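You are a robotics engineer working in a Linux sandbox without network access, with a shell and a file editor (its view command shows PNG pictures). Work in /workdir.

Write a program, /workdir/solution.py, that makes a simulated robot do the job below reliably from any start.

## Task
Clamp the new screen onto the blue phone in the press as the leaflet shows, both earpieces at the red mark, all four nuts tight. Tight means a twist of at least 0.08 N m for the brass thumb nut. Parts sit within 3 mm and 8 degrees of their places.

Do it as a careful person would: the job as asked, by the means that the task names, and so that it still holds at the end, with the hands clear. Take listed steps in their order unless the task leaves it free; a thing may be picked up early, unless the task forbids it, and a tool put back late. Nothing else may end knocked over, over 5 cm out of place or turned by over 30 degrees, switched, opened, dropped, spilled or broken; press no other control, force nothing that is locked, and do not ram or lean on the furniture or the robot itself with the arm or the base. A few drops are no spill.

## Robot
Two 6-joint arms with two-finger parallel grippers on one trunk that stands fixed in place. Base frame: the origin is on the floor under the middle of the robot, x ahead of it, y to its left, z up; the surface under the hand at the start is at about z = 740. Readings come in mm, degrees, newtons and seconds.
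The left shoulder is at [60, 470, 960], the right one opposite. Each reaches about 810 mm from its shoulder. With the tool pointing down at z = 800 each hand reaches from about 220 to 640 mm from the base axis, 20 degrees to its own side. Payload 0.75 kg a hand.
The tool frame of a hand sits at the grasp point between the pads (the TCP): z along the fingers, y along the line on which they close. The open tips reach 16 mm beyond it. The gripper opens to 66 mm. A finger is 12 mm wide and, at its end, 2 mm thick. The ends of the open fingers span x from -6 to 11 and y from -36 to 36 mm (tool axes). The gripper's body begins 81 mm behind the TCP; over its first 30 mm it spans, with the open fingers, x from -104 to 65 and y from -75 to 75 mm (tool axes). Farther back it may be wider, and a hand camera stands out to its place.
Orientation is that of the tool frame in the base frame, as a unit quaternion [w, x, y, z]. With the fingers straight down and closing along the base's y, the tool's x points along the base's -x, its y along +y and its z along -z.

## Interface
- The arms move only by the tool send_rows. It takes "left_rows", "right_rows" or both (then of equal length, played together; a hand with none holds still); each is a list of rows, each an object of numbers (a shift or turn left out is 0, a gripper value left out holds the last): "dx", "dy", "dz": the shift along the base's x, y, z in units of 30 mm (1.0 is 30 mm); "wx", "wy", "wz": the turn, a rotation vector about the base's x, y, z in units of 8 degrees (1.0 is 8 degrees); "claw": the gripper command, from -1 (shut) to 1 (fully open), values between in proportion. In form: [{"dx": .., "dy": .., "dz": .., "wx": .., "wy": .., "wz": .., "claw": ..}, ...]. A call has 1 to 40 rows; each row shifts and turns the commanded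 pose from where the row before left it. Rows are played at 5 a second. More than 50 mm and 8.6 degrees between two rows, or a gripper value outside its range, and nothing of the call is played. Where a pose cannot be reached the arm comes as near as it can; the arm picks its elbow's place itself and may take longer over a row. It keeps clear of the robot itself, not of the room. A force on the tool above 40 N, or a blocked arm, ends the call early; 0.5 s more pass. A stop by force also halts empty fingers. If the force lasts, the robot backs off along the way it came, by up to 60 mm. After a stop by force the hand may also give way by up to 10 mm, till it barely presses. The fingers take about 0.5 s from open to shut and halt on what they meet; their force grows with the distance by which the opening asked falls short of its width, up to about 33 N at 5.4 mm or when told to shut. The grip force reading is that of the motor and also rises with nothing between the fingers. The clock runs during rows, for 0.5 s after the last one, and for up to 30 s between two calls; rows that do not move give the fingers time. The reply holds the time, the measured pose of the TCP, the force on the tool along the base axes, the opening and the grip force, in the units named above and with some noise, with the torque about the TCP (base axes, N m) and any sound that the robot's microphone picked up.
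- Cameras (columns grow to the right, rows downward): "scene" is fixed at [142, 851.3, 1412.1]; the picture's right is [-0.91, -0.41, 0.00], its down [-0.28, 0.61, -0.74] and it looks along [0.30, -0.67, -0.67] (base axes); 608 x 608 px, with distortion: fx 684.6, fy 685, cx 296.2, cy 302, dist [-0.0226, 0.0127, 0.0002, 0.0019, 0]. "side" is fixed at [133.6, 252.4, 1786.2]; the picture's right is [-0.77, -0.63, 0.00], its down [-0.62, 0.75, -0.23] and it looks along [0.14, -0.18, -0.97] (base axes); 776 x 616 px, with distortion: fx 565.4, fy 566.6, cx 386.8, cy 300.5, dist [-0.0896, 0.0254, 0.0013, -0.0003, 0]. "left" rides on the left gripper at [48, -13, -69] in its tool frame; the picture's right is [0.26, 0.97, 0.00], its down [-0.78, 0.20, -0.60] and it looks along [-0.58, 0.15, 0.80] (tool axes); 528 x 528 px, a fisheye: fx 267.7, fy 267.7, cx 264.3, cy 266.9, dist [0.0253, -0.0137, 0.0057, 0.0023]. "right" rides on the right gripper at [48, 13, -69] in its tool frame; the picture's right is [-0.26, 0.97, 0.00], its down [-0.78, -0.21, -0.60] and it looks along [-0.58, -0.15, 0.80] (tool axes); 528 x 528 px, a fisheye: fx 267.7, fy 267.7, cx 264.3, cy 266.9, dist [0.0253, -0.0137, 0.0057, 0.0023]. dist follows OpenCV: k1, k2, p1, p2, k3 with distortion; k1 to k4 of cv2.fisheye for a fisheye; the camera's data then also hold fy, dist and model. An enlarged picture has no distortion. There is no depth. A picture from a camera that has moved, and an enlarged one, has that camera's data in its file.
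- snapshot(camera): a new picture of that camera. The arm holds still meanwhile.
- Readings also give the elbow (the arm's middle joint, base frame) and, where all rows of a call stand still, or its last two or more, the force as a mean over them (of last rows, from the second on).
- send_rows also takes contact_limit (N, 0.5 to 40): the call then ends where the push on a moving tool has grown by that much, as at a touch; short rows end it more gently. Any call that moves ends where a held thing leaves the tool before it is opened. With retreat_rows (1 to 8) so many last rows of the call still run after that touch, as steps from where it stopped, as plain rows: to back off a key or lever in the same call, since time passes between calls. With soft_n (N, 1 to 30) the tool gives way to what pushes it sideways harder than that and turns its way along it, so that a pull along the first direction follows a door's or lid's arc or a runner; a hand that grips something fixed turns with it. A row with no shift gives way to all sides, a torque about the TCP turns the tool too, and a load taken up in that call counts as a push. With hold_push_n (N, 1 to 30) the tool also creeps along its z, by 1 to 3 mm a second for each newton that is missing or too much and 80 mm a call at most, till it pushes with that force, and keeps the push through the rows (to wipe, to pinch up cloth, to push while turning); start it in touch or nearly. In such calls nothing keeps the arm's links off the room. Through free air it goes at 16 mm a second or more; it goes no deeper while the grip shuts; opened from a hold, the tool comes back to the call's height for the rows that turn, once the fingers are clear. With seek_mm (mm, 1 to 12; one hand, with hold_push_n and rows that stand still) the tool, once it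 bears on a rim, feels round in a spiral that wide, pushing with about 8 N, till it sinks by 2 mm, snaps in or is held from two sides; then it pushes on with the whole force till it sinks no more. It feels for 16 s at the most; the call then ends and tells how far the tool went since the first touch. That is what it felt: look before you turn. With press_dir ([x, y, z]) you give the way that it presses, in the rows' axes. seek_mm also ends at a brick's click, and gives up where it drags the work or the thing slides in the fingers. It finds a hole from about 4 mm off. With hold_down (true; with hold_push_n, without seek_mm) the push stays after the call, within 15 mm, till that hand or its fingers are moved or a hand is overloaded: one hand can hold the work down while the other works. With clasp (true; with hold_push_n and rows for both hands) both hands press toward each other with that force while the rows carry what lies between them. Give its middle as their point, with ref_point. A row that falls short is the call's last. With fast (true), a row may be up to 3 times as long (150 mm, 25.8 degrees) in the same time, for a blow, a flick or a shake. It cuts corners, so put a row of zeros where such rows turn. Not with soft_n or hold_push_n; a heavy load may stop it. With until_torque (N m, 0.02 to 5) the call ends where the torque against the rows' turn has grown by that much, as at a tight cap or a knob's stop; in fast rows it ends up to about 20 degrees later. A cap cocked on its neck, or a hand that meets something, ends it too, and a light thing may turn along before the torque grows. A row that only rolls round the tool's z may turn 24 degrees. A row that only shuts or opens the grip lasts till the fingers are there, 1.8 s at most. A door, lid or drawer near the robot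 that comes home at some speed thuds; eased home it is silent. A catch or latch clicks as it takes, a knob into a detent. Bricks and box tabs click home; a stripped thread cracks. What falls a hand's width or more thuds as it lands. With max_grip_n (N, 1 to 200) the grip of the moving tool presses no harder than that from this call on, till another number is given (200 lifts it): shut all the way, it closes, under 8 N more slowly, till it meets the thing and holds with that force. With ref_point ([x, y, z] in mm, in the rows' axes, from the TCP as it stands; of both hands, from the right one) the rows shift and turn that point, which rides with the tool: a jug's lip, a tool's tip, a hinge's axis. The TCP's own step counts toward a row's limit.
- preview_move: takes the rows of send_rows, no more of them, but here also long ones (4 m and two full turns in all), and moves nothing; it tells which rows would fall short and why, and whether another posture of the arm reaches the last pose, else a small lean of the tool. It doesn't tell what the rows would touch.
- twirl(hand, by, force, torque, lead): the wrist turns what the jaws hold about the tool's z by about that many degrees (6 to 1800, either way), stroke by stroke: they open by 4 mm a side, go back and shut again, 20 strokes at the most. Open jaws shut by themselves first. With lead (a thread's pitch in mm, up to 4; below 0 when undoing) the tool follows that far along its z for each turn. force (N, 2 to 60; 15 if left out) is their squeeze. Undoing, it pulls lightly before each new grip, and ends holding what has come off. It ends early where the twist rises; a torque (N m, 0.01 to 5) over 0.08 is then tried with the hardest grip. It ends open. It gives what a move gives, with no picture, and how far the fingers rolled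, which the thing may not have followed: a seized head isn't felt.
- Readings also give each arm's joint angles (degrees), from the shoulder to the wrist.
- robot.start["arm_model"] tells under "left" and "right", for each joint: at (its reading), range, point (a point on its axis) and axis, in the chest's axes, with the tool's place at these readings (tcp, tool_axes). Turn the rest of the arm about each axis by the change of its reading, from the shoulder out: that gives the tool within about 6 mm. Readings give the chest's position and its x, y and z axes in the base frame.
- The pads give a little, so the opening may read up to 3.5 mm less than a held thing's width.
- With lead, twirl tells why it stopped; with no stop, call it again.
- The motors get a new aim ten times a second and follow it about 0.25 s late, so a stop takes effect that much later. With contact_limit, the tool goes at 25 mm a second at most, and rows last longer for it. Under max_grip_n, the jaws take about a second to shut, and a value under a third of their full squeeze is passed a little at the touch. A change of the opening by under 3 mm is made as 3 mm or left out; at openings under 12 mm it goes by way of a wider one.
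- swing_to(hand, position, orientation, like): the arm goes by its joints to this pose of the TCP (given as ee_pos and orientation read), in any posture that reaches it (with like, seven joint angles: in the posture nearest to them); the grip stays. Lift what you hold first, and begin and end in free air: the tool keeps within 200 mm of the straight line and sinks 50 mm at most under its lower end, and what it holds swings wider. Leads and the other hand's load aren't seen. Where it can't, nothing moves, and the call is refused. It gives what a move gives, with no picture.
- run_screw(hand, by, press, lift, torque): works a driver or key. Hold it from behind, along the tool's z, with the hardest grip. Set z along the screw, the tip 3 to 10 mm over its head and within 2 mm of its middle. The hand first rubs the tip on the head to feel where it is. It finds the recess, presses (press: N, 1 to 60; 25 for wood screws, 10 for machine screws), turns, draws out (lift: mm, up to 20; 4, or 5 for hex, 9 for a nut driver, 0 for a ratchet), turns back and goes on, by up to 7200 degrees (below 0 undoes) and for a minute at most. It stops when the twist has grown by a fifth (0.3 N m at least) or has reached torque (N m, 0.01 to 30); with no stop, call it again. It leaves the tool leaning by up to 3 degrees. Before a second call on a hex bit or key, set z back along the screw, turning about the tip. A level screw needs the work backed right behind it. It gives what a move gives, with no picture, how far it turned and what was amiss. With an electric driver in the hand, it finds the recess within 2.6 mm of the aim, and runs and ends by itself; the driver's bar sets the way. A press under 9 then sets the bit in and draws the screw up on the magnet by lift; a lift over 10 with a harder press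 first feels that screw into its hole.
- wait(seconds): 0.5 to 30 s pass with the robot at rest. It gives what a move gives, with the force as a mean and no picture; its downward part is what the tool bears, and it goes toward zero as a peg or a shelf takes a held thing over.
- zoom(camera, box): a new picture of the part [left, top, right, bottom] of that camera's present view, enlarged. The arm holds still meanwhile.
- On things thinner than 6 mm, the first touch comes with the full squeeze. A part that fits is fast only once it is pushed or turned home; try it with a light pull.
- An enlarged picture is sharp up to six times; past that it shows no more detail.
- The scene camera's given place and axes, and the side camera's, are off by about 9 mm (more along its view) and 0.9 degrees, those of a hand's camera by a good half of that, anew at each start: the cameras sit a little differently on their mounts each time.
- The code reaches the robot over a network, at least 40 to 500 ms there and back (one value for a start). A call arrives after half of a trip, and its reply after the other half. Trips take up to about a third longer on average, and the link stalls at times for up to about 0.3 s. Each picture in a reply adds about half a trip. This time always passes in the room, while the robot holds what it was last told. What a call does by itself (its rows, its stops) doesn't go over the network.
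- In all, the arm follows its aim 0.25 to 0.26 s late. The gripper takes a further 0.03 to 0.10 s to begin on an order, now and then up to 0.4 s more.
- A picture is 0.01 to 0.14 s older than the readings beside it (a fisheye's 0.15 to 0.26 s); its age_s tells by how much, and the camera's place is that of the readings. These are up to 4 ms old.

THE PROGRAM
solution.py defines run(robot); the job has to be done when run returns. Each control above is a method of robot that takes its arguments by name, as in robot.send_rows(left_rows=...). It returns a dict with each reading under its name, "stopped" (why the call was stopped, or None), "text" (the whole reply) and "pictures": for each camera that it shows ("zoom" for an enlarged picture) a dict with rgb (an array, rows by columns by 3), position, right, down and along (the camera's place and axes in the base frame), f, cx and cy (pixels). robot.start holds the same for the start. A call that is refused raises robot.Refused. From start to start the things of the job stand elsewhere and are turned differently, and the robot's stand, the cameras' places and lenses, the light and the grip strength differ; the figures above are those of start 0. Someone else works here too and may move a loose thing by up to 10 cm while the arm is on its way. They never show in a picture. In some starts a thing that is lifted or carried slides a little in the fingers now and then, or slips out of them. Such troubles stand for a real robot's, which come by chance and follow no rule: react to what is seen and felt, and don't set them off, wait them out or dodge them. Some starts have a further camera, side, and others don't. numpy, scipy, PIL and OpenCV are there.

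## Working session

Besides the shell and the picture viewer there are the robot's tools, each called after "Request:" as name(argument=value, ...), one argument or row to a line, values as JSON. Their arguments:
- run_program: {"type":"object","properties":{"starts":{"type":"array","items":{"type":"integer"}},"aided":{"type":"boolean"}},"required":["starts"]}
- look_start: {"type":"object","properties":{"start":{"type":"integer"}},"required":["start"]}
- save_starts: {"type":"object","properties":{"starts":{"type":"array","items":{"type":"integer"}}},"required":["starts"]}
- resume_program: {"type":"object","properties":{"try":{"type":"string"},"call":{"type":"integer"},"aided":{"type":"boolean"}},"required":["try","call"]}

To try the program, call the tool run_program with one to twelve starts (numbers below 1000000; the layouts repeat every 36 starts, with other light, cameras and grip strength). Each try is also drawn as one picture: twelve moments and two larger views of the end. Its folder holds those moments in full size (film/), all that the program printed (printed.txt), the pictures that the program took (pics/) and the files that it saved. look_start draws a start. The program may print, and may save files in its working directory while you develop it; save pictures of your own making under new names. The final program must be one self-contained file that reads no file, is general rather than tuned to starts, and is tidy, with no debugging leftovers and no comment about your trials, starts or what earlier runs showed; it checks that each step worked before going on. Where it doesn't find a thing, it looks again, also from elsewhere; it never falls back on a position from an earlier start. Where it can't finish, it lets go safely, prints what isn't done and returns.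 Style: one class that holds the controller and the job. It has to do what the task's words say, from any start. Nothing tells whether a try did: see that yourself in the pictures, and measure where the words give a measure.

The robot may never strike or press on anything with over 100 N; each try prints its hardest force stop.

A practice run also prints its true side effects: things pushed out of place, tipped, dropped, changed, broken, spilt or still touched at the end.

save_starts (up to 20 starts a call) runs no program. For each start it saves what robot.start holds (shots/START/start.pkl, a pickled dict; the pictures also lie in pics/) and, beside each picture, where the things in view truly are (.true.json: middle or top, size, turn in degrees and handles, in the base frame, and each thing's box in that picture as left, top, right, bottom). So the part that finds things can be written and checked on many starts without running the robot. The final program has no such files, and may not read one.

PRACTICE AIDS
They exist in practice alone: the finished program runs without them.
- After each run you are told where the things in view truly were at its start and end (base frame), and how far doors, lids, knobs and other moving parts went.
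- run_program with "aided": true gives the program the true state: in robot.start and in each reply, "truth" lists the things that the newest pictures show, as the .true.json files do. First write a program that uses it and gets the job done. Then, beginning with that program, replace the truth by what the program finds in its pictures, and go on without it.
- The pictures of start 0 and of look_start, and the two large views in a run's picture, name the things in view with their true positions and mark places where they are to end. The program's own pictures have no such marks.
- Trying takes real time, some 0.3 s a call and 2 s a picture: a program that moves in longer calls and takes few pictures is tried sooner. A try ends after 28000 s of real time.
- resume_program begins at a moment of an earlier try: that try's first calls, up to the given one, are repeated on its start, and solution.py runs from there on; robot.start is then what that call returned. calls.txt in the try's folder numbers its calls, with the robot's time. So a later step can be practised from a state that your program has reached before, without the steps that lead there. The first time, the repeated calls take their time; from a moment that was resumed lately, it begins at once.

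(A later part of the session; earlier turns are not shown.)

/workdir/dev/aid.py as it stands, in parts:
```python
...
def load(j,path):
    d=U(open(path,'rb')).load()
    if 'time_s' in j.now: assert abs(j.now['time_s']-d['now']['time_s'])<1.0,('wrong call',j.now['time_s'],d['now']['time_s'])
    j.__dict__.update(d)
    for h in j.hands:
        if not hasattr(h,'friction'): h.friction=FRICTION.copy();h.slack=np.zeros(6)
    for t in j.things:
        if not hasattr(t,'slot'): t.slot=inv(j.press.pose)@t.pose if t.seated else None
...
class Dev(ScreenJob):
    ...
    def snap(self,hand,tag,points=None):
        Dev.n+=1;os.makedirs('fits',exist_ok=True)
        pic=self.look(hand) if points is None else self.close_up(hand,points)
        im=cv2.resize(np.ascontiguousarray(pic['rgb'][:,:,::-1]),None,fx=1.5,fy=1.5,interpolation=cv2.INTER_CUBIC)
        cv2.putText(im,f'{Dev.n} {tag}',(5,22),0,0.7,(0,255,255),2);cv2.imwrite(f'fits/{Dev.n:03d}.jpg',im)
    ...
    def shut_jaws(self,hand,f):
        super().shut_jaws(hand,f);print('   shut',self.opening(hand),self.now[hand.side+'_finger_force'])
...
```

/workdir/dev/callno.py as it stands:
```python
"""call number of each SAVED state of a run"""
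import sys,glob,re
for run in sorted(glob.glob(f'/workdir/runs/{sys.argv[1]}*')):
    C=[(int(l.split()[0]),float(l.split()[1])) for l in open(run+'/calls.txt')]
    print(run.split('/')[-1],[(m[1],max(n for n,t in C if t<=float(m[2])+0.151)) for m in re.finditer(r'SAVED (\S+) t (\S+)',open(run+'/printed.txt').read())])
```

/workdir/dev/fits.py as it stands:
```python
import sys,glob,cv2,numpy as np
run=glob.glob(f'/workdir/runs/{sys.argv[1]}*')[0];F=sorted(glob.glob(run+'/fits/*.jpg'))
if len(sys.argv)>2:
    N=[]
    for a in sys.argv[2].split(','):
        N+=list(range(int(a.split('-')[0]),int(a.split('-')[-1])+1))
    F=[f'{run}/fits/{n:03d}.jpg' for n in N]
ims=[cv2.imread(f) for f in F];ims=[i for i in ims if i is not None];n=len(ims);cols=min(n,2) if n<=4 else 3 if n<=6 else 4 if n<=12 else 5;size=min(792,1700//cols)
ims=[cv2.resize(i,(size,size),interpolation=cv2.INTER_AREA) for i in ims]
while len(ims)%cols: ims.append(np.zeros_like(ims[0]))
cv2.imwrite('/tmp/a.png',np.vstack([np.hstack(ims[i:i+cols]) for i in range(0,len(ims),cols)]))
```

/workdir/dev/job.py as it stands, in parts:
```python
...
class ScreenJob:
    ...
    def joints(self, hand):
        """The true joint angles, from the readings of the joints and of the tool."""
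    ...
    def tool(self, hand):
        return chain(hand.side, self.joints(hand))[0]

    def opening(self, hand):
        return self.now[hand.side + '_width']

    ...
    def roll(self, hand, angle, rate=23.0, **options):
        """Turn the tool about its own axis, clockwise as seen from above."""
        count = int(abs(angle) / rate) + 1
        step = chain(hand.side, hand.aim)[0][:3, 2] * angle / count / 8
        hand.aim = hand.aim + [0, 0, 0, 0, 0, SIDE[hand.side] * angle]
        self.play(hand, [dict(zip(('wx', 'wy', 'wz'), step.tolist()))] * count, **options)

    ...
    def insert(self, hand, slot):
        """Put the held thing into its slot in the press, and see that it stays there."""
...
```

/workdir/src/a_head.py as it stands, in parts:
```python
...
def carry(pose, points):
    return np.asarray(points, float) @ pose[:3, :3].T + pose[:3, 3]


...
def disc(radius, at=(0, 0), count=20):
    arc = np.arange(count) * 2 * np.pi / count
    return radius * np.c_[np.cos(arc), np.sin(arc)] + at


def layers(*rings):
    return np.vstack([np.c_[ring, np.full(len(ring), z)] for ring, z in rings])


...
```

```bash
cd /workdir && grep -v '^$' runs/039_start7/printed.txt | cut -c1-170; python3 dev/callno.py 039
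```

```text
t1011.1 roll 188 went 187.2 q6 149.4 lag 0.59 [-0.12, 0.11, 0.17] [-5.7, -8.1, 11.0] 22.2 None
t1017.2 roll -299 went -298.7 q6 -149.2 lag -0.75 [0.07, -0.08, -0.06] [4.9, 6.7, -1.1] 38.3 None
  [1] t1017 locate thumb  0.94/86 [ 1.9  1.1 -1.   0.5 -0.5  0.5]
nut [ 2.   0.9 -1.1]
   shut 23.1 10.0
t1030.9 roll 300 went 299.4 q6 149.5 lag 0.52 [0.11, -0.06, 0.09] [2.2, 3.2, -0.5] 23.1 None
t1036.9 roll -300 went -299.1 q6 -149.4 lag -0.59 [-0.07, 0.08, -0.1] [3.2, 2.8, -1.2] 38.1 None
  [2] t1037 locate thumb  0.94/86 [ 0.2  0.1 -0.1 -0.  -0.   0.7]
nut [ 2.2  1.  -1.2]
   shut 23.3 10.2
t1050.1 roll 300 went 299.1 q6 149.1 lag 0.90 [-0.17, 0.03, 0.1] [1.0, 0.8, 0.7] 23.1 None
t1056.2 roll -299 went -299.1 q6 -149.6 lag -0.42 [-0.11, 0.02, -0.08] [7.7, 9.8, -0.8] 38.1 None
  [3] t1056 locate thumb  0.95/86 [ 0.   0.2 -0.9  0.  -0.  -0.3]
nut [ 2.2  1.2 -2.1]
   shut 23.1 10.0
t1069.9 roll 300 went 299.1 q6 149.0 lag 0.97 [-0.09, 0.12, 0.11] [-1.6, -1.7, -0.8] 23.1 None
t1076.0 roll -299 went -298.3 q6 -149.3 lag -0.66 [0.12, -0.02, -0.11] [-5.9, -6.0, -2.0] 38.1 None
  [4] t1076 locate thumb  0.97/88 [ 0.  -0.  -0.8  0.  -0.   0.1]
nut [ 2.2  1.2 -2.9]
   shut 23.1 9.8
t1089.6 roll 300 went 299.1 q6 149.2 lag 0.79 [-0.06, 0.13, 0.1] [-2.1, -2.6, 2.1] 23.1 None
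t1095.6 roll -299 went -298.5 q6 -149.2 lag -0.81 [-0.06, 0.09, -0.09] [9.5, 12.1, -1.3] 38.1 None
  [5] t1096 locate thumb  0.94/85 [ 0.1  0.  -0.7 -0.1 -0.  -0.5]
nut [ 2.4  1.2 -3.6]
   shut 23.1 9.7
t1107.7 roll 300 went 299.0 q6 149.1 lag 0.89 [-0.19, 0.08, 0.09] [0.0, -0.8, 1.1] 23.1 None
t1113.9 roll -299 went -298.5 q6 -149.5 lag -0.48 [0.1, -0.09, -0.1] [-2.0, -1.9, -1.7] 38.1 None
  [6] t1114 locate thumb  0.98/89 [-0.1  0.1 -1.  -0.  -0.   0.4]
nut [ 2.3  1.3 -4.6]
   shut 23.3 10.0
t1124.7 roll 300 went 299.1 q6 149.2 lag 0.78 [-0.06, 0.29, 0.11] [3.3, 4.0, 3.1] 23.1 None
t1130.8 roll -299 went -298.9 q6 -149.6 lag -0.39 [0.11, -0.06, -0.13] [2.6, 2.9, -1.2] 38.1 None
  [7] t1131 locate thumb  0.95/87 [ 0.  -0.  -0.7  0.  -0.  -0.2]
nut [ 2.3  1.3 -5.2]
   shut 23.1 9.6
t1144.7 roll 300 went 299.4 q6 149.5 lag 0.00 [0.1, -0.06, -0.06] [-0.3, -0.3, 0.0] 0.0 the right arm was stopped: stopped in row 14 (right hand): the held thing left the
time_s: 1144.7
left_ee_pos: [276.6, 402.5, 962.9]
left_orientation: [-0.004, 0.0, 1.0, 0.011]
left_force: [-0.1, -0.1, -0.4]
left_moment: [-0.01, 0.0, -0.01]
left_width: 29.3
left_finger_force: 0.1
left_joint angles: [18.2, -21.2, 0.0, 130.4, -1.2, 71.8, 18.5]
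left_elbow: [10.0, 486.9, 1261.0]
right_ee_pos: [436.4, -24.5, 817.3]
right_orientation: [0.016, 0.756, 0.654, 0.032]
right_force: [-0.3, -0.3, 0.0]
right_moment: [0.1, -0.06, -0.06]
right_width: 0.0
right_finger_force: 12.9
right_joint angles: [50.6, 54.7, 0.0, 48.4, -2.5, 73.4, 149.4]
right_elbow: [237.0, -254.0, 1085.0]
right joints allow a turn about the tool's z of: [20.0, -320.0]
chest position: [-0.1, -0.1, 959.9]
chest axes: [[1.0, 0.0, 0.0001], [0.0, 1.0, 0.0], [-0.0001, 0.0, 1.0]]
stopped in row 14 (right hand): the held thing left the tool; the commanded pose is now the measured one
039_start7 []
```

```bash
cd /workdir && tail -n 6 runs/039_start7/calls.txt; cat > solution.py <<'E'
import sys; sys.path.insert(0,'/workdir/dev')
from aid import *
def run(robot):
    j=Dev(robot);now=j.now;j.now={};load(j,'/workdir/runs/038_start7/nuton.pkl');j.now=now
    h=j.hands[1];h.aim=j.joints(h)-h.offsets;z0=j.tool(h)
    j.snap(h,'start',carry(j.tool(h),layers((disc(16),0),(disc(16),20))))
    for k in range(20):
        try: j.roll(h,14.9,8)
        except Trouble as e: print(e);break
        q=j.joints(h)-h.offsets
        print(f"t{j.now['time_s']:.1f} q6 {q[5]:.1f} lag {h.aim[5]-q[5]:.2f}",j.now['right_moment'],j.now['right_force'],j.opening(h),(j.tool(h)-z0)[:3,3].round(1))
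        if k%3==2: j.snap(h,str(k),carry(j.tool(h),layers((disc(16),0),(disc(16),20))))
    print('\n'*3000)
E
```

```text
607 1132.6 s send_rows
608 1133.9 s send_rows
609 1135.1 s send_rows
610 1137.4 s send_rows
611 1144.7 s send_rows
612 1144.9 s snapshot
```

Request:
resume_program(
  try="039_start7",
  call=610,
)

```text
start 7: the program ran to its end; ended at 1165 s after 27 calls; force stops 0; side effects: press nut1 is still touched; picture: runs/040_start7/film.png
truly, at the start (base frame, mm): screen press middle [473.0, -2.0, 772.0], turned -93.0 degrees; orange corner stop middle [347.0, -40.0, 752.0], turned 169.0 degrees; orange corner stop middle [377.0, 113.0, 752.0], turned -52.0 degrees; orange corner stop middle [321.0, 309.0, 752.0], turned 36.0 degrees; orange corner stop middle [294.0, 223.0, 752.0], turned 6.0 degrees; green rubber pad middle [563.0, 316.0, 754.0], turned -110.0 degrees; open blue phone middle [533.0, 235.0, 757.0], turned -110.0 degrees; white screen bezel middle [503.0, 154.0, 754.0], turned -110.0 degrees; new phone screen middle [558.0, -184.0, 754.0], turned -100.0 degrees; yellow rubber pad middle [544.0, -269.0, 756.0], turned -100.0 degrees; pressure plate middle [529.0, -354.0, 758.0], turned -100.0 degrees; red clamp bar middle [285.0, -10.0, 745.0], turned 80.0 degrees; red clamp bar middle [294.0, -319.0, 745.0], turned 127.0 degrees; brass thumb nut middle [368.0, -105.0, 747.0], turned 0.0 degrees; brass thumb nut middle [386.0, -167.0, 747.0], turned -23.0 degrees; brass thumb nut middle [301.0, -176.0, 747.0], turned -63.0 degrees
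truly, at the end (base frame, mm): screen press middle [412.0, 6.0, 772.0], turned -98.0 degrees; orange corner stop middle [470.0, -34.0, 766.0], turned -97.0 degrees; orange corner stop middle [355.0, 45.0, 766.0], turned 83.0 degrees; orange corner stop middle [479.0, 27.0, 766.0], turned -10.0 degrees; orange corner stop middle [345.0, -15.0, 766.0], turned 171.0 degrees; green rubber pad middle [412.0, 5.0, 755.0], turned 82.0 degrees; open blue phone middle [412.0, 6.0, 761.0], turned -99.0 degrees; white screen bezel middle [412.0, 5.0, 765.0], turned 82.0 degrees; new phone screen middle [412.0, 5.0, 767.0], turned -99.0 degrees; yellow rubber pad middle [413.0, 7.0, 771.0], turned -99.0 degrees; pressure plate middle [412.0, 5.0, 779.0], turned -99.0 degrees; red clamp bar middle [383.0, 11.0, 789.0], turned 81.0 degrees; red clamp bar middle [442.0, 1.0, 789.0], turned 82.0 degrees; brass thumb nut middle [368.0, -105.0, 747.0], turned 0.0 degrees; brass thumb nut middle [435.0, -42.0, 803.0], turned -46.0 degrees; brass thumb nut middle [301.0, -176.0, 747.0], turned -63.0 degrees
```

```bash
cd /workdir && grep -v '^$' runs/040_start7/printed.txt | cut -c1-170; python3 dev/fits.py 040
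```

```text
t1139.2 q6 -135.2 lag 0.14 [0.19, -0.09, 0.06] [-9.2, -10.3, 0.9] 22.9 [ 0.2 -0.3 -0.3]
t1140.4 q6 -120.6 lag 0.46 [0.15, -0.12, 0.15] [-11.3, -12.2, 0.3] 23.1 [ 0.2 -0.5 -0.3]
t1141.5 q6 -105.3 lag 0.07 [-0.13, 0.11, 0.11] [-4.7, -6.8, 1.4] 23.1 [-0.2 -0.6 -0.4]
t1143.1 q6 -90.2 lag -0.15 [0.02, 0.08, 0.13] [-5.8, -6.9, 0.5] 23.1 [-0.3 -0.8 -0.5]
t1144.2 q6 -75.1 lag -0.34 [0.0, 0.13, 0.11] [-3.1, -4.4, 0.7] 23.1 [-0.6 -1.1 -0.4]
t1145.4 q6 -60.3 lag -0.26 [0.05, -0.01, 0.14] [-8.4, -11.4, -1.0] 23.1 [-0.8 -1.2 -0.4]
t1146.9 q6 -45.6 lag -0.05 [0.09, -0.08, 0.17] [-13.6, -16.1, 0.0] 23.1 [-1.  -1.1 -0.5]
t1148.1 q6 -30.8 lag 0.05 [-0.11, 0.09, 0.12] [-6.1, -9.6, 1.2] 23.1 [-1.  -0.9 -0.7]
t1149.2 q6 -16.0 lag 0.12 [0.07, -0.04, 0.16] [-11.4, -13.5, -0.5] 23.1 [-1.3 -0.7 -0.8]
t1150.8 q6 -1.0 lag 0.05 [0.15, -0.02, 0.13] [-13.5, -16.4, 1.1] 23.1 [-1.5 -0.5 -0.8]
t1151.9 q6 13.5 lag 0.45 [-0.11, 0.06, 0.12] [-6.7, -8.7, 1.5] 23.1 [-1.9 -0.3 -0.8]
t1153.1 q6 28.0 lag 0.85 [-0.13, 0.08, 0.14] [0.3, 0.2, 2.2] 23.1 [-1.9 -0.1 -0.9]
t1154.6 q6 42.9 lag 0.83 [-0.14, 0.06, 0.16] [-2.5, -3.4, 0.6] 23.1 [-2.   0.1 -0.9]
t1155.8 q6 57.3 lag 1.35 [0.06, -0.13, 0.27] [-5.0, -5.9, 2.0] 23.1 [-2.   0.3 -1.3]
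t1156.9 q6 72.5 lag 1.03 [-0.05, 0.17, 0.1] [9.9, 12.4, 3.9] 23.1 [-3.6  1.8 -2.2]
t1159.1 q6 87.3 lag 1.14 [-0.12, 0.06, 0.13] [7.5, 9.2, 2.4] 21.6 [-5.8  4.6 -3.6]
t1160.8 q6 102.2 lag 1.16 [-0.12, 0.04, 0.12] [12.9, 17.8, -0.3] 19.6 [-6.   7.9 -3.9]
t1162.0 q6 116.8 lag 1.43 [-0.05, 0.22, 0.24] [11.9, 18.2, 0.0] 17.2 [-5.1 11.3 -4.1]
t1163.7 q6 131.6 lag 1.55 [-0.19, 0.13, 0.24] [19.2, 25.6, -0.6] 13.0 [-3.3 12.5 -2.9]
the right arm was stopped: stopped in row 2 (right hand): the held thing left the tool; the commanded pose is now the measured one
```

View /tmp/a.png

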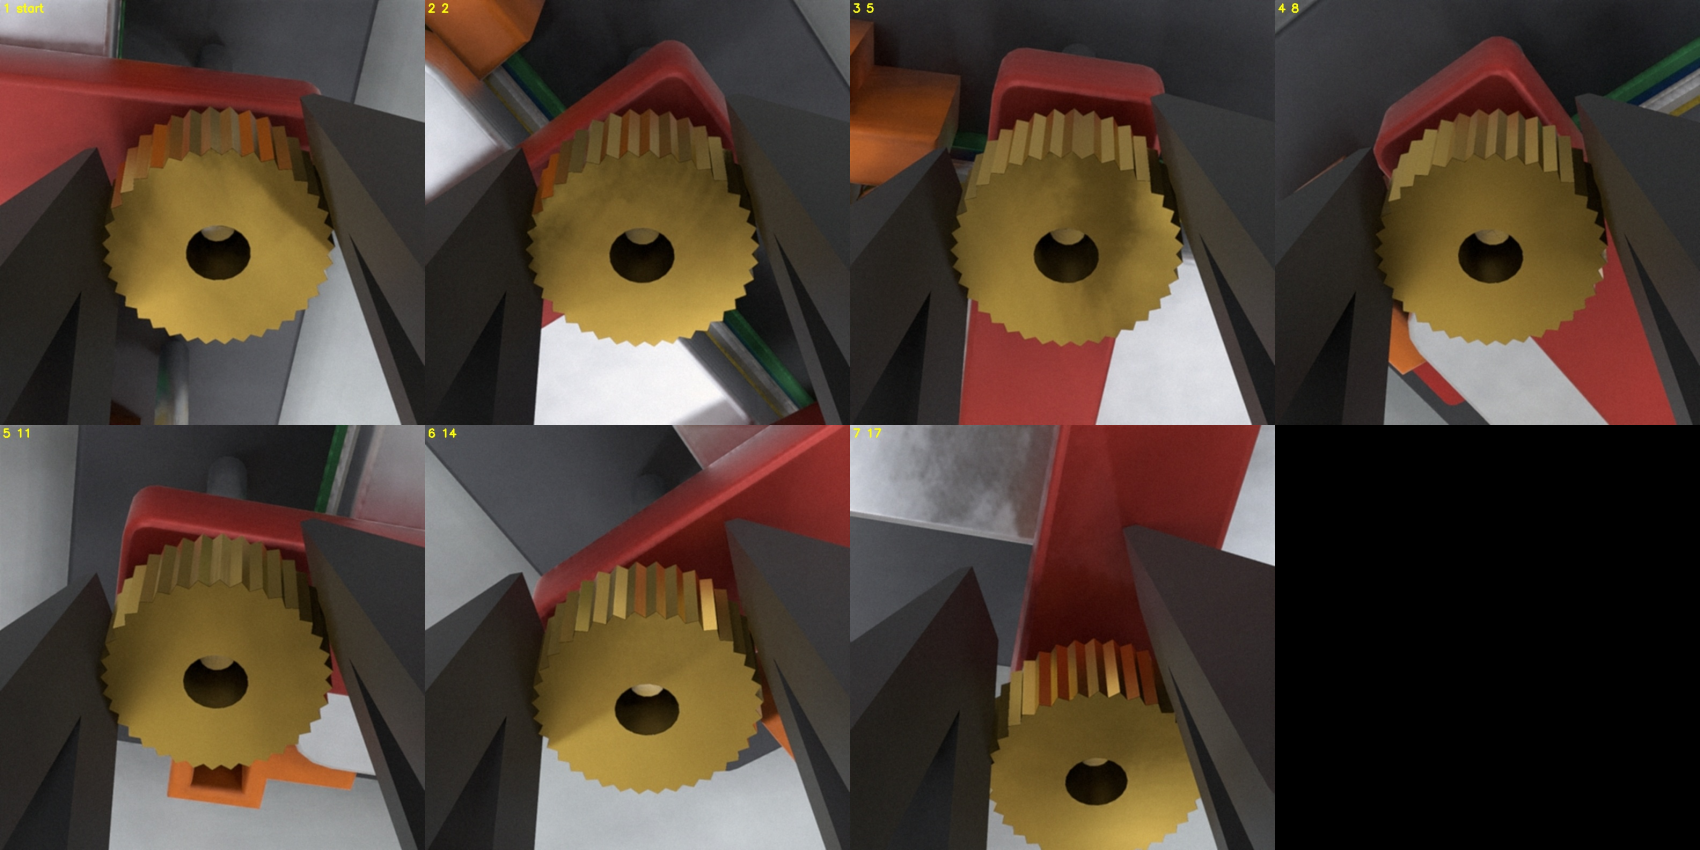

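```bash
cd /workdir && cat > solution.py <<'E'
import sys; sys.path.insert(0,'/workdir/dev')
from aid import *
def run(robot):
    j=Dev(robot);now=j.now;j.now={};load(j,'/workdir/runs/038_start7/nuton.pkl');j.now=now
    h=j.hands[1];h.aim=j.joints(h)-h.offsets;z0=j.tool(h)
    def show(tag):
        q=j.joints(h)-h.offsets
        print(f"{tag} t{j.now['time_s']:.1f} q6 {q[5]:.2f} lag {h.aim[5]-q[5]:.2f}",j.now['right_moment'],j.now['right_force'],j.opening(h),(j.tool(h)-z0)[:3,3].round(1))
    j.shut_jaws(h,25)
    try: j.roll(h,299,until_torque=0.06)
    except Trouble as e: print(j.now['text'][-400:])
    show('stop')
    j.now=robot.wait(seconds=1);show('wait')
    for k in range(14):
        j.roll(h,0.5);show(k)
    pic=robot.snapshot(camera='right')
    tr=pic['truth'];print(type(tr),tr.keys() if isinstance(tr,dict) else '')
    for t in (tr['things'] if isinstance(tr,dict) else tr):
        if 'nut' in t['name'] or 'bar' in t['name'] or 'press' in t['name']: print(t)
    print('\n'*3000)
E
```

```text
(no output)
```

Request:
resume_program(
  try="039_start7",
  call=609,
  aided=true,
)

```text
start 7: the program ran to its end; ended at 1158 s after 18 calls; force stops 0; side effects: press nut1 is still touched; picture: runs/041_start7/film.png
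truly, at the start (base frame, mm): screen press middle [473.0, -2.0, 772.0], turned -93.0 degrees; orange corner stop middle [347.0, -40.0, 752.0], turned 169.0 degrees; orange corner stop middle [377.0, 113.0, 752.0], turned -52.0 degrees; orange corner stop middle [321.0, 309.0, 752.0], turned 36.0 degrees; orange corner stop middle [294.0, 223.0, 752.0], turned 6.0 degrees; green rubber pad middle [563.0, 316.0, 754.0], turned -110.0 degrees; open blue phone middle [533.0, 235.0, 757.0], turned -110.0 degrees; white screen bezel middle [503.0, 154.0, 754.0], turned -110.0 degrees; new phone screen middle [558.0, -184.0, 754.0], turned -100.0 degrees; yellow rubber pad middle [544.0, -269.0, 756.0], turned -100.0 degrees; pressure plate middle [529.0, -354.0, 758.0], turned -100.0 degrees; red clamp bar middle [285.0, -10.0, 745.0], turned 80.0 degrees; red clamp bar middle [294.0, -319.0, 745.0], turned 127.0 degrees; brass thumb nut middle [368.0, -105.0, 747.0], turned 0.0 degrees; brass thumb nut middle [386.0, -167.0, 747.0], turned -23.0 degrees; brass thumb nut middle [301.0, -176.0, 747.0], turned -63.0 degrees
truly, at the end (base frame, mm): screen press middle [413.0, 9.0, 772.0], turned -96.0 degrees; orange corner stop middle [472.0, -28.0, 766.0], turned -95.0 degrees; orange corner stop middle [354.0, 47.0, 766.0], turned 85.0 degrees; orange corner stop middle [479.0, 33.0, 766.0], turned -8.0 degrees; orange corner stop middle [347.0, -14.0, 766.0], turned 173.0 degrees; green rubber pad middle [413.0, 9.0, 755.0], turned 84.0 degrees; open blue phone middle [413.0, 10.0, 761.0], turned -97.0 degrees; white screen bezel middle [413.0, 9.0, 765.0], turned 84.0 degrees; new phone screen middle [413.0, 9.0, 767.0], turned -97.0 degrees; yellow rubber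 pad middle [413.0, 10.0, 771.0], turned -96.0 degrees; pressure plate middle [412.0, 9.0, 779.0], turned -97.0 degrees; red clamp bar middle [383.0, 13.0, 789.0], turned 84.0 degrees; red clamp bar middle [443.0, 6.0, 789.0], turned 84.0 degrees; brass thumb nut middle [368.0, -105.0, 747.0], turned 0.0 degrees; brass thumb nut middle [438.0, -38.0, 803.0], turned -52.0 degrees; brass thumb nut middle [301.0, -176.0, 747.0], turned -63.0 degrees
```

```bash
cd /workdir && grep -v '^$' runs/041_start7/printed.txt | cut -c1-400
```

```text
   shut 22.7 22.6
right_finger_force: 22.4
right_joint angles: [49.8, 57.1, 0.0, 44.4, -2.4, 79.6, 59.7]
right_elbow: [244.0, -252.9, 1073.0]
right joints allow a turn about the tool's z of: [110.0, -230.0]
chest position: [-0.0, -0.1, 959.9]
chest axes: [[1.0, 0.0, 0.0], [0.0, 1.0, 0.0], [0.0, 0.0, 1.0]]
stopped in row 11 (right hand): the torque grew by the amount asked; the commanded pose is now the measured one
stop t1142.4 q6 59.76 lag 0.00 [0.17, -0.09, -0.23] [-0.1, 2.0, 0.6] 22.7 [-1.1  0.7 -2.6]
wait t1144.2 q6 59.50 lag 0.26 [0.05, 0.01, -0.22] [0.0, 1.6, -0.4] 22.7 [-1.1  0.7 -2.6]
0 t1145.1 q6 59.58 lag 0.69 [0.1, 0.17, 0.03] [5.4, 5.5, -0.3] 22.7 [-1.1  0.7 -2.6]
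1 t1146.1 q6 59.83 lag 0.93 [0.11, 0.1, 0.2] [4.4, 5.1, 0.2] 22.7 [-1.1  0.7 -2.6]
2 t1147.0 q6 59.83 lag 1.43 [0.12, 0.13, 0.2] [3.8, 3.9, -0.4] 22.7 [-1.1  0.7 -2.6]
3 t1148.0 q6 60.32 lag 1.44 [0.15, -0.15, 0.22] [-6.8, -6.8, -1.0] 22.7 [-1.2  0.7 -2.5]
4 t1149.0 q6 60.81 lag 1.45 [0.14, -0.19, 0.24] [-6.1, -7.7, -1.9] 22.7 [-1.3  0.7 -2.5]
5 t1149.9 q6 61.64 lag 1.12 [0.08, 0.18, 0.25] [1.9, 2.0, 0.4] 22.7 [-1.3  0.8 -2.5]
6 t1150.9 q6 62.14 lag 1.12 [0.14, -0.15, 0.28] [-5.9, -7.2, -1.8] 22.7 [-1.4  0.8 -2.5]
7 t1151.8 q6 62.52 lag 1.25 [0.19, -0.16, 0.26] [-11.8, -12.6, -3.3] 22.7 [-1.4  0.8 -2.5]
8 t1152.8 q6 62.73 lag 1.53 [0.15, -0.14, 0.34] [-10.6, -12.8, -3.1] 22.7 [-1.5  0.8 -2.5]
9 t1153.7 q6 63.59 lag 1.17 [0.17, -0.17, 0.3] [-11.3, -15.2, -3.7] 22.7 [-1.6  0.8 -2.5]
10 t1154.7 q6 63.84 lag 1.42 [0.13, -0.15, 0.33] [-10.8, -13.4, -2.3] 22.7 [-1.6  0.8 -2.5]
11 t1155.7 q6 64.28 lag 1.48 [0.2, -0.15, 0.27] [-12.3, -13.7, -1.8] 22.7 [-1.6  0.9 -2.5]
12 t1156.6 q6 64.64 lag 1.62 [0.15, -0.13, 0.29] [-10.4, -12.7, -3.5] 22.7 [-1.6  0.9 -2.5]
13 t1157.6 q6 65.81 lag 0.95 [0.06, 0.16, 0.24] [-4.0, -4.5, -1.7] 22.7 [-1.6  0.9 -2.5]
<class 'list'> 
{'name': 'screen press', 'centre': [413.0, 9.0, 772.0], 'size': [136.0, 176.0, 65.0], 'yaw': -96.0, 'tilt': 0, 'foot_top_z': [740.0, 805.0]}
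{'name': 'pressure plate', 'centre': [412.0, 9.0, 779.0], 'size': [58.0, 123.0, 10.0], 'yaw': -97.0, 'tilt': 0, 'foot_top_z': [774.0, 785.0]}
{'name': 'red clamp bar', 'centre': [383.0, 13.0, 789.0], 'size': [112.0, 20.0, 10.0], 'yaw': 84.0, 'tilt': 0, 'foot_top_z': [784.0, 795.0]}
{'name': 'red clamp bar', 'centre': [443.0, 6.0, 789.0], 'size': [112.0, 20.0, 10.0], 'yaw': 84.0, 'tilt': 0, 'foot_top_z': [784.0, 795.0]}
{'name': 'brass thumb nut', 'centre': [368.0, -105.0, 747.0], 'size': [24.0, 24.0, 14.0], 'yaw': 0.0, 'tilt': 0, 'foot_top_z': [740.0, 754.0]}
{'name': 'brass thumb nut', 'centre': [438.0, -38.0, 803.0], 'size': [24.0, 24.0, 14.0], 'yaw': -52.0, 'tilt': 0, 'foot_top_z': [796.0, 810.0]}
{'name': 'brass thumb nut', 'centre': [301.0, -176.0, 747.0], 'size': [24.0, 24.0, 14.0], 'yaw': -63.0, 'tilt': 0, 'foot_top_z': [740.0, 754.0]}
```

```bash
cd /workdir && tail -n 2 runs/041_start7/calls.txt && cat > solution.py <<'E'
import sys; sys.path.insert(0,'/workdir/dev')
from aid import *
def run(robot):
    j=Dev(robot);now=j.now;j.now={};load(j,'/workdir/runs/038_start7/nuton.pkl');j.now=now
    h=j.hands[1];h.aim=j.joints(h)-h.offsets;z0=j.tool(h)
    def show(tag):
        q=j.joints(h)-h.offsets;tr=robot.snapshot(camera='right')['truth']
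        y=[t['yaw'] for t in tr if t['name']=='screen press' or 'nut' in t['name'] and t['centre'][2]>790]
        print(f"{tag} t{j.now['time_s']:.1f} q6 {q[5]:.2f} lag {h.aim[5]-q[5]:.2f}",j.now['right_moment'],j.now['right_force'],j.opening(h),(j.tool(h)-z0)[:3,3].round(1),y,[k for k in j.now if 'sound' in k])
    j.shut_jaws(h,30)
    j.roll(h,180);show('run')
    for k in range(22):
        try: j.roll(h,4,2)
        except Trouble as e: print(e);break
        show(k)
    print(j.now['text'][-300:])
    print('\n'*3000)
E
```

```text
626 1157.6 s send_rows
627 1157.8 s snapshot
```

Request:
resume_program(
  try="039_start7",
  call=609,
  aided=true,
)

```text
start 7: the program ran to its end; ended at 1176 s after 44 calls; force stops 0; side effects: press nut1 is still touched; picture: runs/042_start7/film.png
truly, at the start (base frame, mm): screen press middle [473.0, -2.0, 772.0], turned -93.0 degrees; orange corner stop middle [347.0, -40.0, 752.0], turned 169.0 degrees; orange corner stop middle [377.0, 113.0, 752.0], turned -52.0 degrees; orange corner stop middle [321.0, 309.0, 752.0], turned 36.0 degrees; orange corner stop middle [294.0, 223.0, 752.0], turned 6.0 degrees; green rubber pad middle [563.0, 316.0, 754.0], turned -110.0 degrees; open blue phone middle [533.0, 235.0, 757.0], turned -110.0 degrees; white screen bezel middle [503.0, 154.0, 754.0], turned -110.0 degrees; new phone screen middle [558.0, -184.0, 754.0], turned -100.0 degrees; yellow rubber pad middle [544.0, -269.0, 756.0], turned -100.0 degrees; pressure plate middle [529.0, -354.0, 758.0], turned -100.0 degrees; red clamp bar middle [285.0, -10.0, 745.0], turned 80.0 degrees; red clamp bar middle [294.0, -319.0, 745.0], turned 127.0 degrees; brass thumb nut middle [368.0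, -105.0, 747.0], turned 0.0 degrees; brass thumb nut middle [386.0, -167.0, 747.0], turned -23.0 degrees; brass thumb nut middle [301.0, -176.0, 747.0], turned -63.0 degrees
truly, at the end (base frame, mm): screen press middle [413.0, 9.0, 772.0], turned -96.0 degrees; orange corner stop middle [472.0, -28.0, 766.0], turned -95.0 degrees; orange corner stop middle [354.0, 47.0, 766.0], turned 85.0 degrees; orange corner stop middle [479.0, 33.0, 766.0], turned -8.0 degrees; orange corner stop middle [347.0, -14.0, 766.0], turned 173.0 degrees; green rubber pad middle [413.0, 9.0, 755.0], turned 84.0 degrees; open blue phone middle [413.0, 10.0, 761.0], turned -97.0 degrees; white screen bezel middle [413.0, 9.0, 765.0], turned 84.0 degrees; new phone screen middle [413.0, 9.0, 767.0], turned -97.0 degrees; yellow rubber pad middle [413.0, 10.0, 772.0], turned -96.0 degrees; pressure plate middle [412.0, 9.0, 779.0], turned -97.0 degrees; red clamp bar middle [383.0, 13.0, 789.0], turned 84.0 degrees; red clamp bar middle [443.0, 6.0, 790.0], turned 84.0 degrees; brass thumb nut middle [368.0, -105.0, 747.0], turned 0.0 degrees; brass thumb nut middle [438.0, -38.0, 803.0], turned -45.0 degrees; brass thumb nut middle [301.0, -176.0, 747.0], turned -63.0 degrees
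```

```bash
cd /workdir && grep -v '^$' $(ls -d runs/*/ | tail -1)printed.txt | cut -c1-200
```

```text
   shut 22.2 33.0
run t1139.0 q6 29.33 lag 0.70 [0.3, 0.01, 0.15] [-12.5, -14.7, 0.0] 22.4 [-0.6  0.7 -1.7] [-96.0, -23.0] []
0 t1140.7 q6 33.42 lag 0.61 [-0.11, 0.17, 0.16] [10.0, 11.0, 4.1] 22.4 [-0.6  0.7 -1.6] [-96.0, -27.0] []
1 t1142.5 q6 37.61 lag 0.42 [-0.11, 0.15, 0.17] [9.4, 10.6, 4.7] 22.4 [-0.6  0.7 -1.6] [-96.0, -31.0] []
2 t1144.2 q6 41.22 lag 0.81 [-0.07, 0.19, 0.14] [9.5, 11.8, 3.5] 22.4 [-0.6  0.6 -1.7] [-96.0, -35.0] []
3 t1145.9 q6 45.18 lag 0.85 [0.05, 0.05, 0.21] [-0.2, -1.9, 2.1] 22.4 [-0.6  0.6 -1.7] [-96.0, -38.0] []
4 t1147.7 q6 49.44 lag 0.59 [-0.02, 0.15, 0.21] [11.3, 13.0, 5.8] 22.4 [-0.5  0.6 -1.8] [-96.0, -42.0] []
5 t1149.4 q6 53.13 lag 0.90 [0.15, -0.07, 0.26] [-1.8, -3.0, 2.5] 22.4 [-0.5  0.6 -1.8] [-96.0, -45.0] []
6 t1151.1 q6 57.00 lag 1.03 [-0.02, 0.08, 0.28] [-0.7, 0.0, 2.0] 22.4 [-0.6  0.6 -1.8] [-96.0, -49.0] []
7 t1152.9 q6 61.11 lag 0.92 [-0.05, 0.14, 0.26] [11.5, 11.4, 3.9] 22.4 [-0.6  0.6 -1.9] [-96.0, -52.0] []
8 t1154.6 q6 65.02 lag 1.01 [0.12, -0.1, 0.32] [0.4, -0.6, 3.0] 22.4 [-0.7  0.6 -1.9] [-96.0, -56.0] []
9 t1156.3 q6 68.79 lag 1.24 [0.1, -0.12, 0.39] [-5.5, -8.3, 1.5] 22.4 [-1.3  0.9 -2. ] [-96.0, -56.0] []
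10 t1158.0 q6 72.61 lag 1.42 [0.02, -0.06, 0.43] [2.5, 4.3, 3.8] 22.7 [-1.9  1.1 -2.1] [-96.0, -56.0] []
11 t1159.8 q6 76.64 lag 1.39 [-0.11, 0.06, 0.36] [4.6, 5.4, 3.1] 22.7 [-2.6  1.8 -2. ] [-96.0, -56.0] []
12 t1161.5 q6 80.70 lag 1.33 [-0.13, -0.02, 0.2] [-1.4, -0.1, 2.1] 22.4 [-3.1  2.3 -2.3] [-96.0, -56.0] []
13 t1163.4 q6 84.48 lag 1.55 [-0.1, -0.02, 0.28] [6.6, 7.7, 4.1] 22.2 [-3.4  2.9 -2.2] [-96.0, -56.0] []
14 t1165.1 q6 88.51 lag 1.52 [-0.16, 0.02, 0.3] [5.7, 7.9, 4.5] 22.2 [-4.2  3.8 -2.4] [-96.0, -56.0] []
15 t1166.9 q6 92.89 lag 1.14 [0.17, -0.21, 0.2] [-6.1, -4.5, 0.3] 21.8 [-4.2  4.4 -2.3] [-96.0, -56.0] []
16 t1168.6 q6 97.10 lag 0.93 [-0.02, 0.2, 0.12] [5.9, 8.3, 3.5] 21.3 [-4.5  5.3 -2.4] [-96.0, -56.0] []
17 t1170.4 q6 100.94 lag 1.08 [-0.17, 0.08, 0.18] [-2.9, -2.0, 0.3] 20.9 [-4.8  6.2 -2.3] [-96.0, -56.0] []
18 t1172.1 q6 104.79 lag 1.23 [-0.04, 0.16, 0.25] [10.2, 14.2, 3.6] 20.7 [-4.5  6.9 -2.6] [-96.0, -56.0] []
19 t1173.9 q6 108.64 lag 1.39 [0.05, -0.06, 0.32] [-4.9, -2.7, -0.1] 19.8 [-4.9  8.2 -2.6] [-96.0, -56.0] []
the right arm was stopped: stopped in row 3 (right hand): the held thing left the tool; the commanded pose is now the measured one
t_elbow: [238.0, -252.1, 1079.0]
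right joints allow a turn about the tool's z of: [60.0, -280.0]
chest position: [-0.0, -0.1, 959.9]
chest axes: [[1.0, 0.0, 0.0], [0.0, 1.0, 0.0], [0.0, 0.0, 1.0]]
stopped in row 3 (right hand): the held thing left the tool; the commanded pose is now the measured one
```

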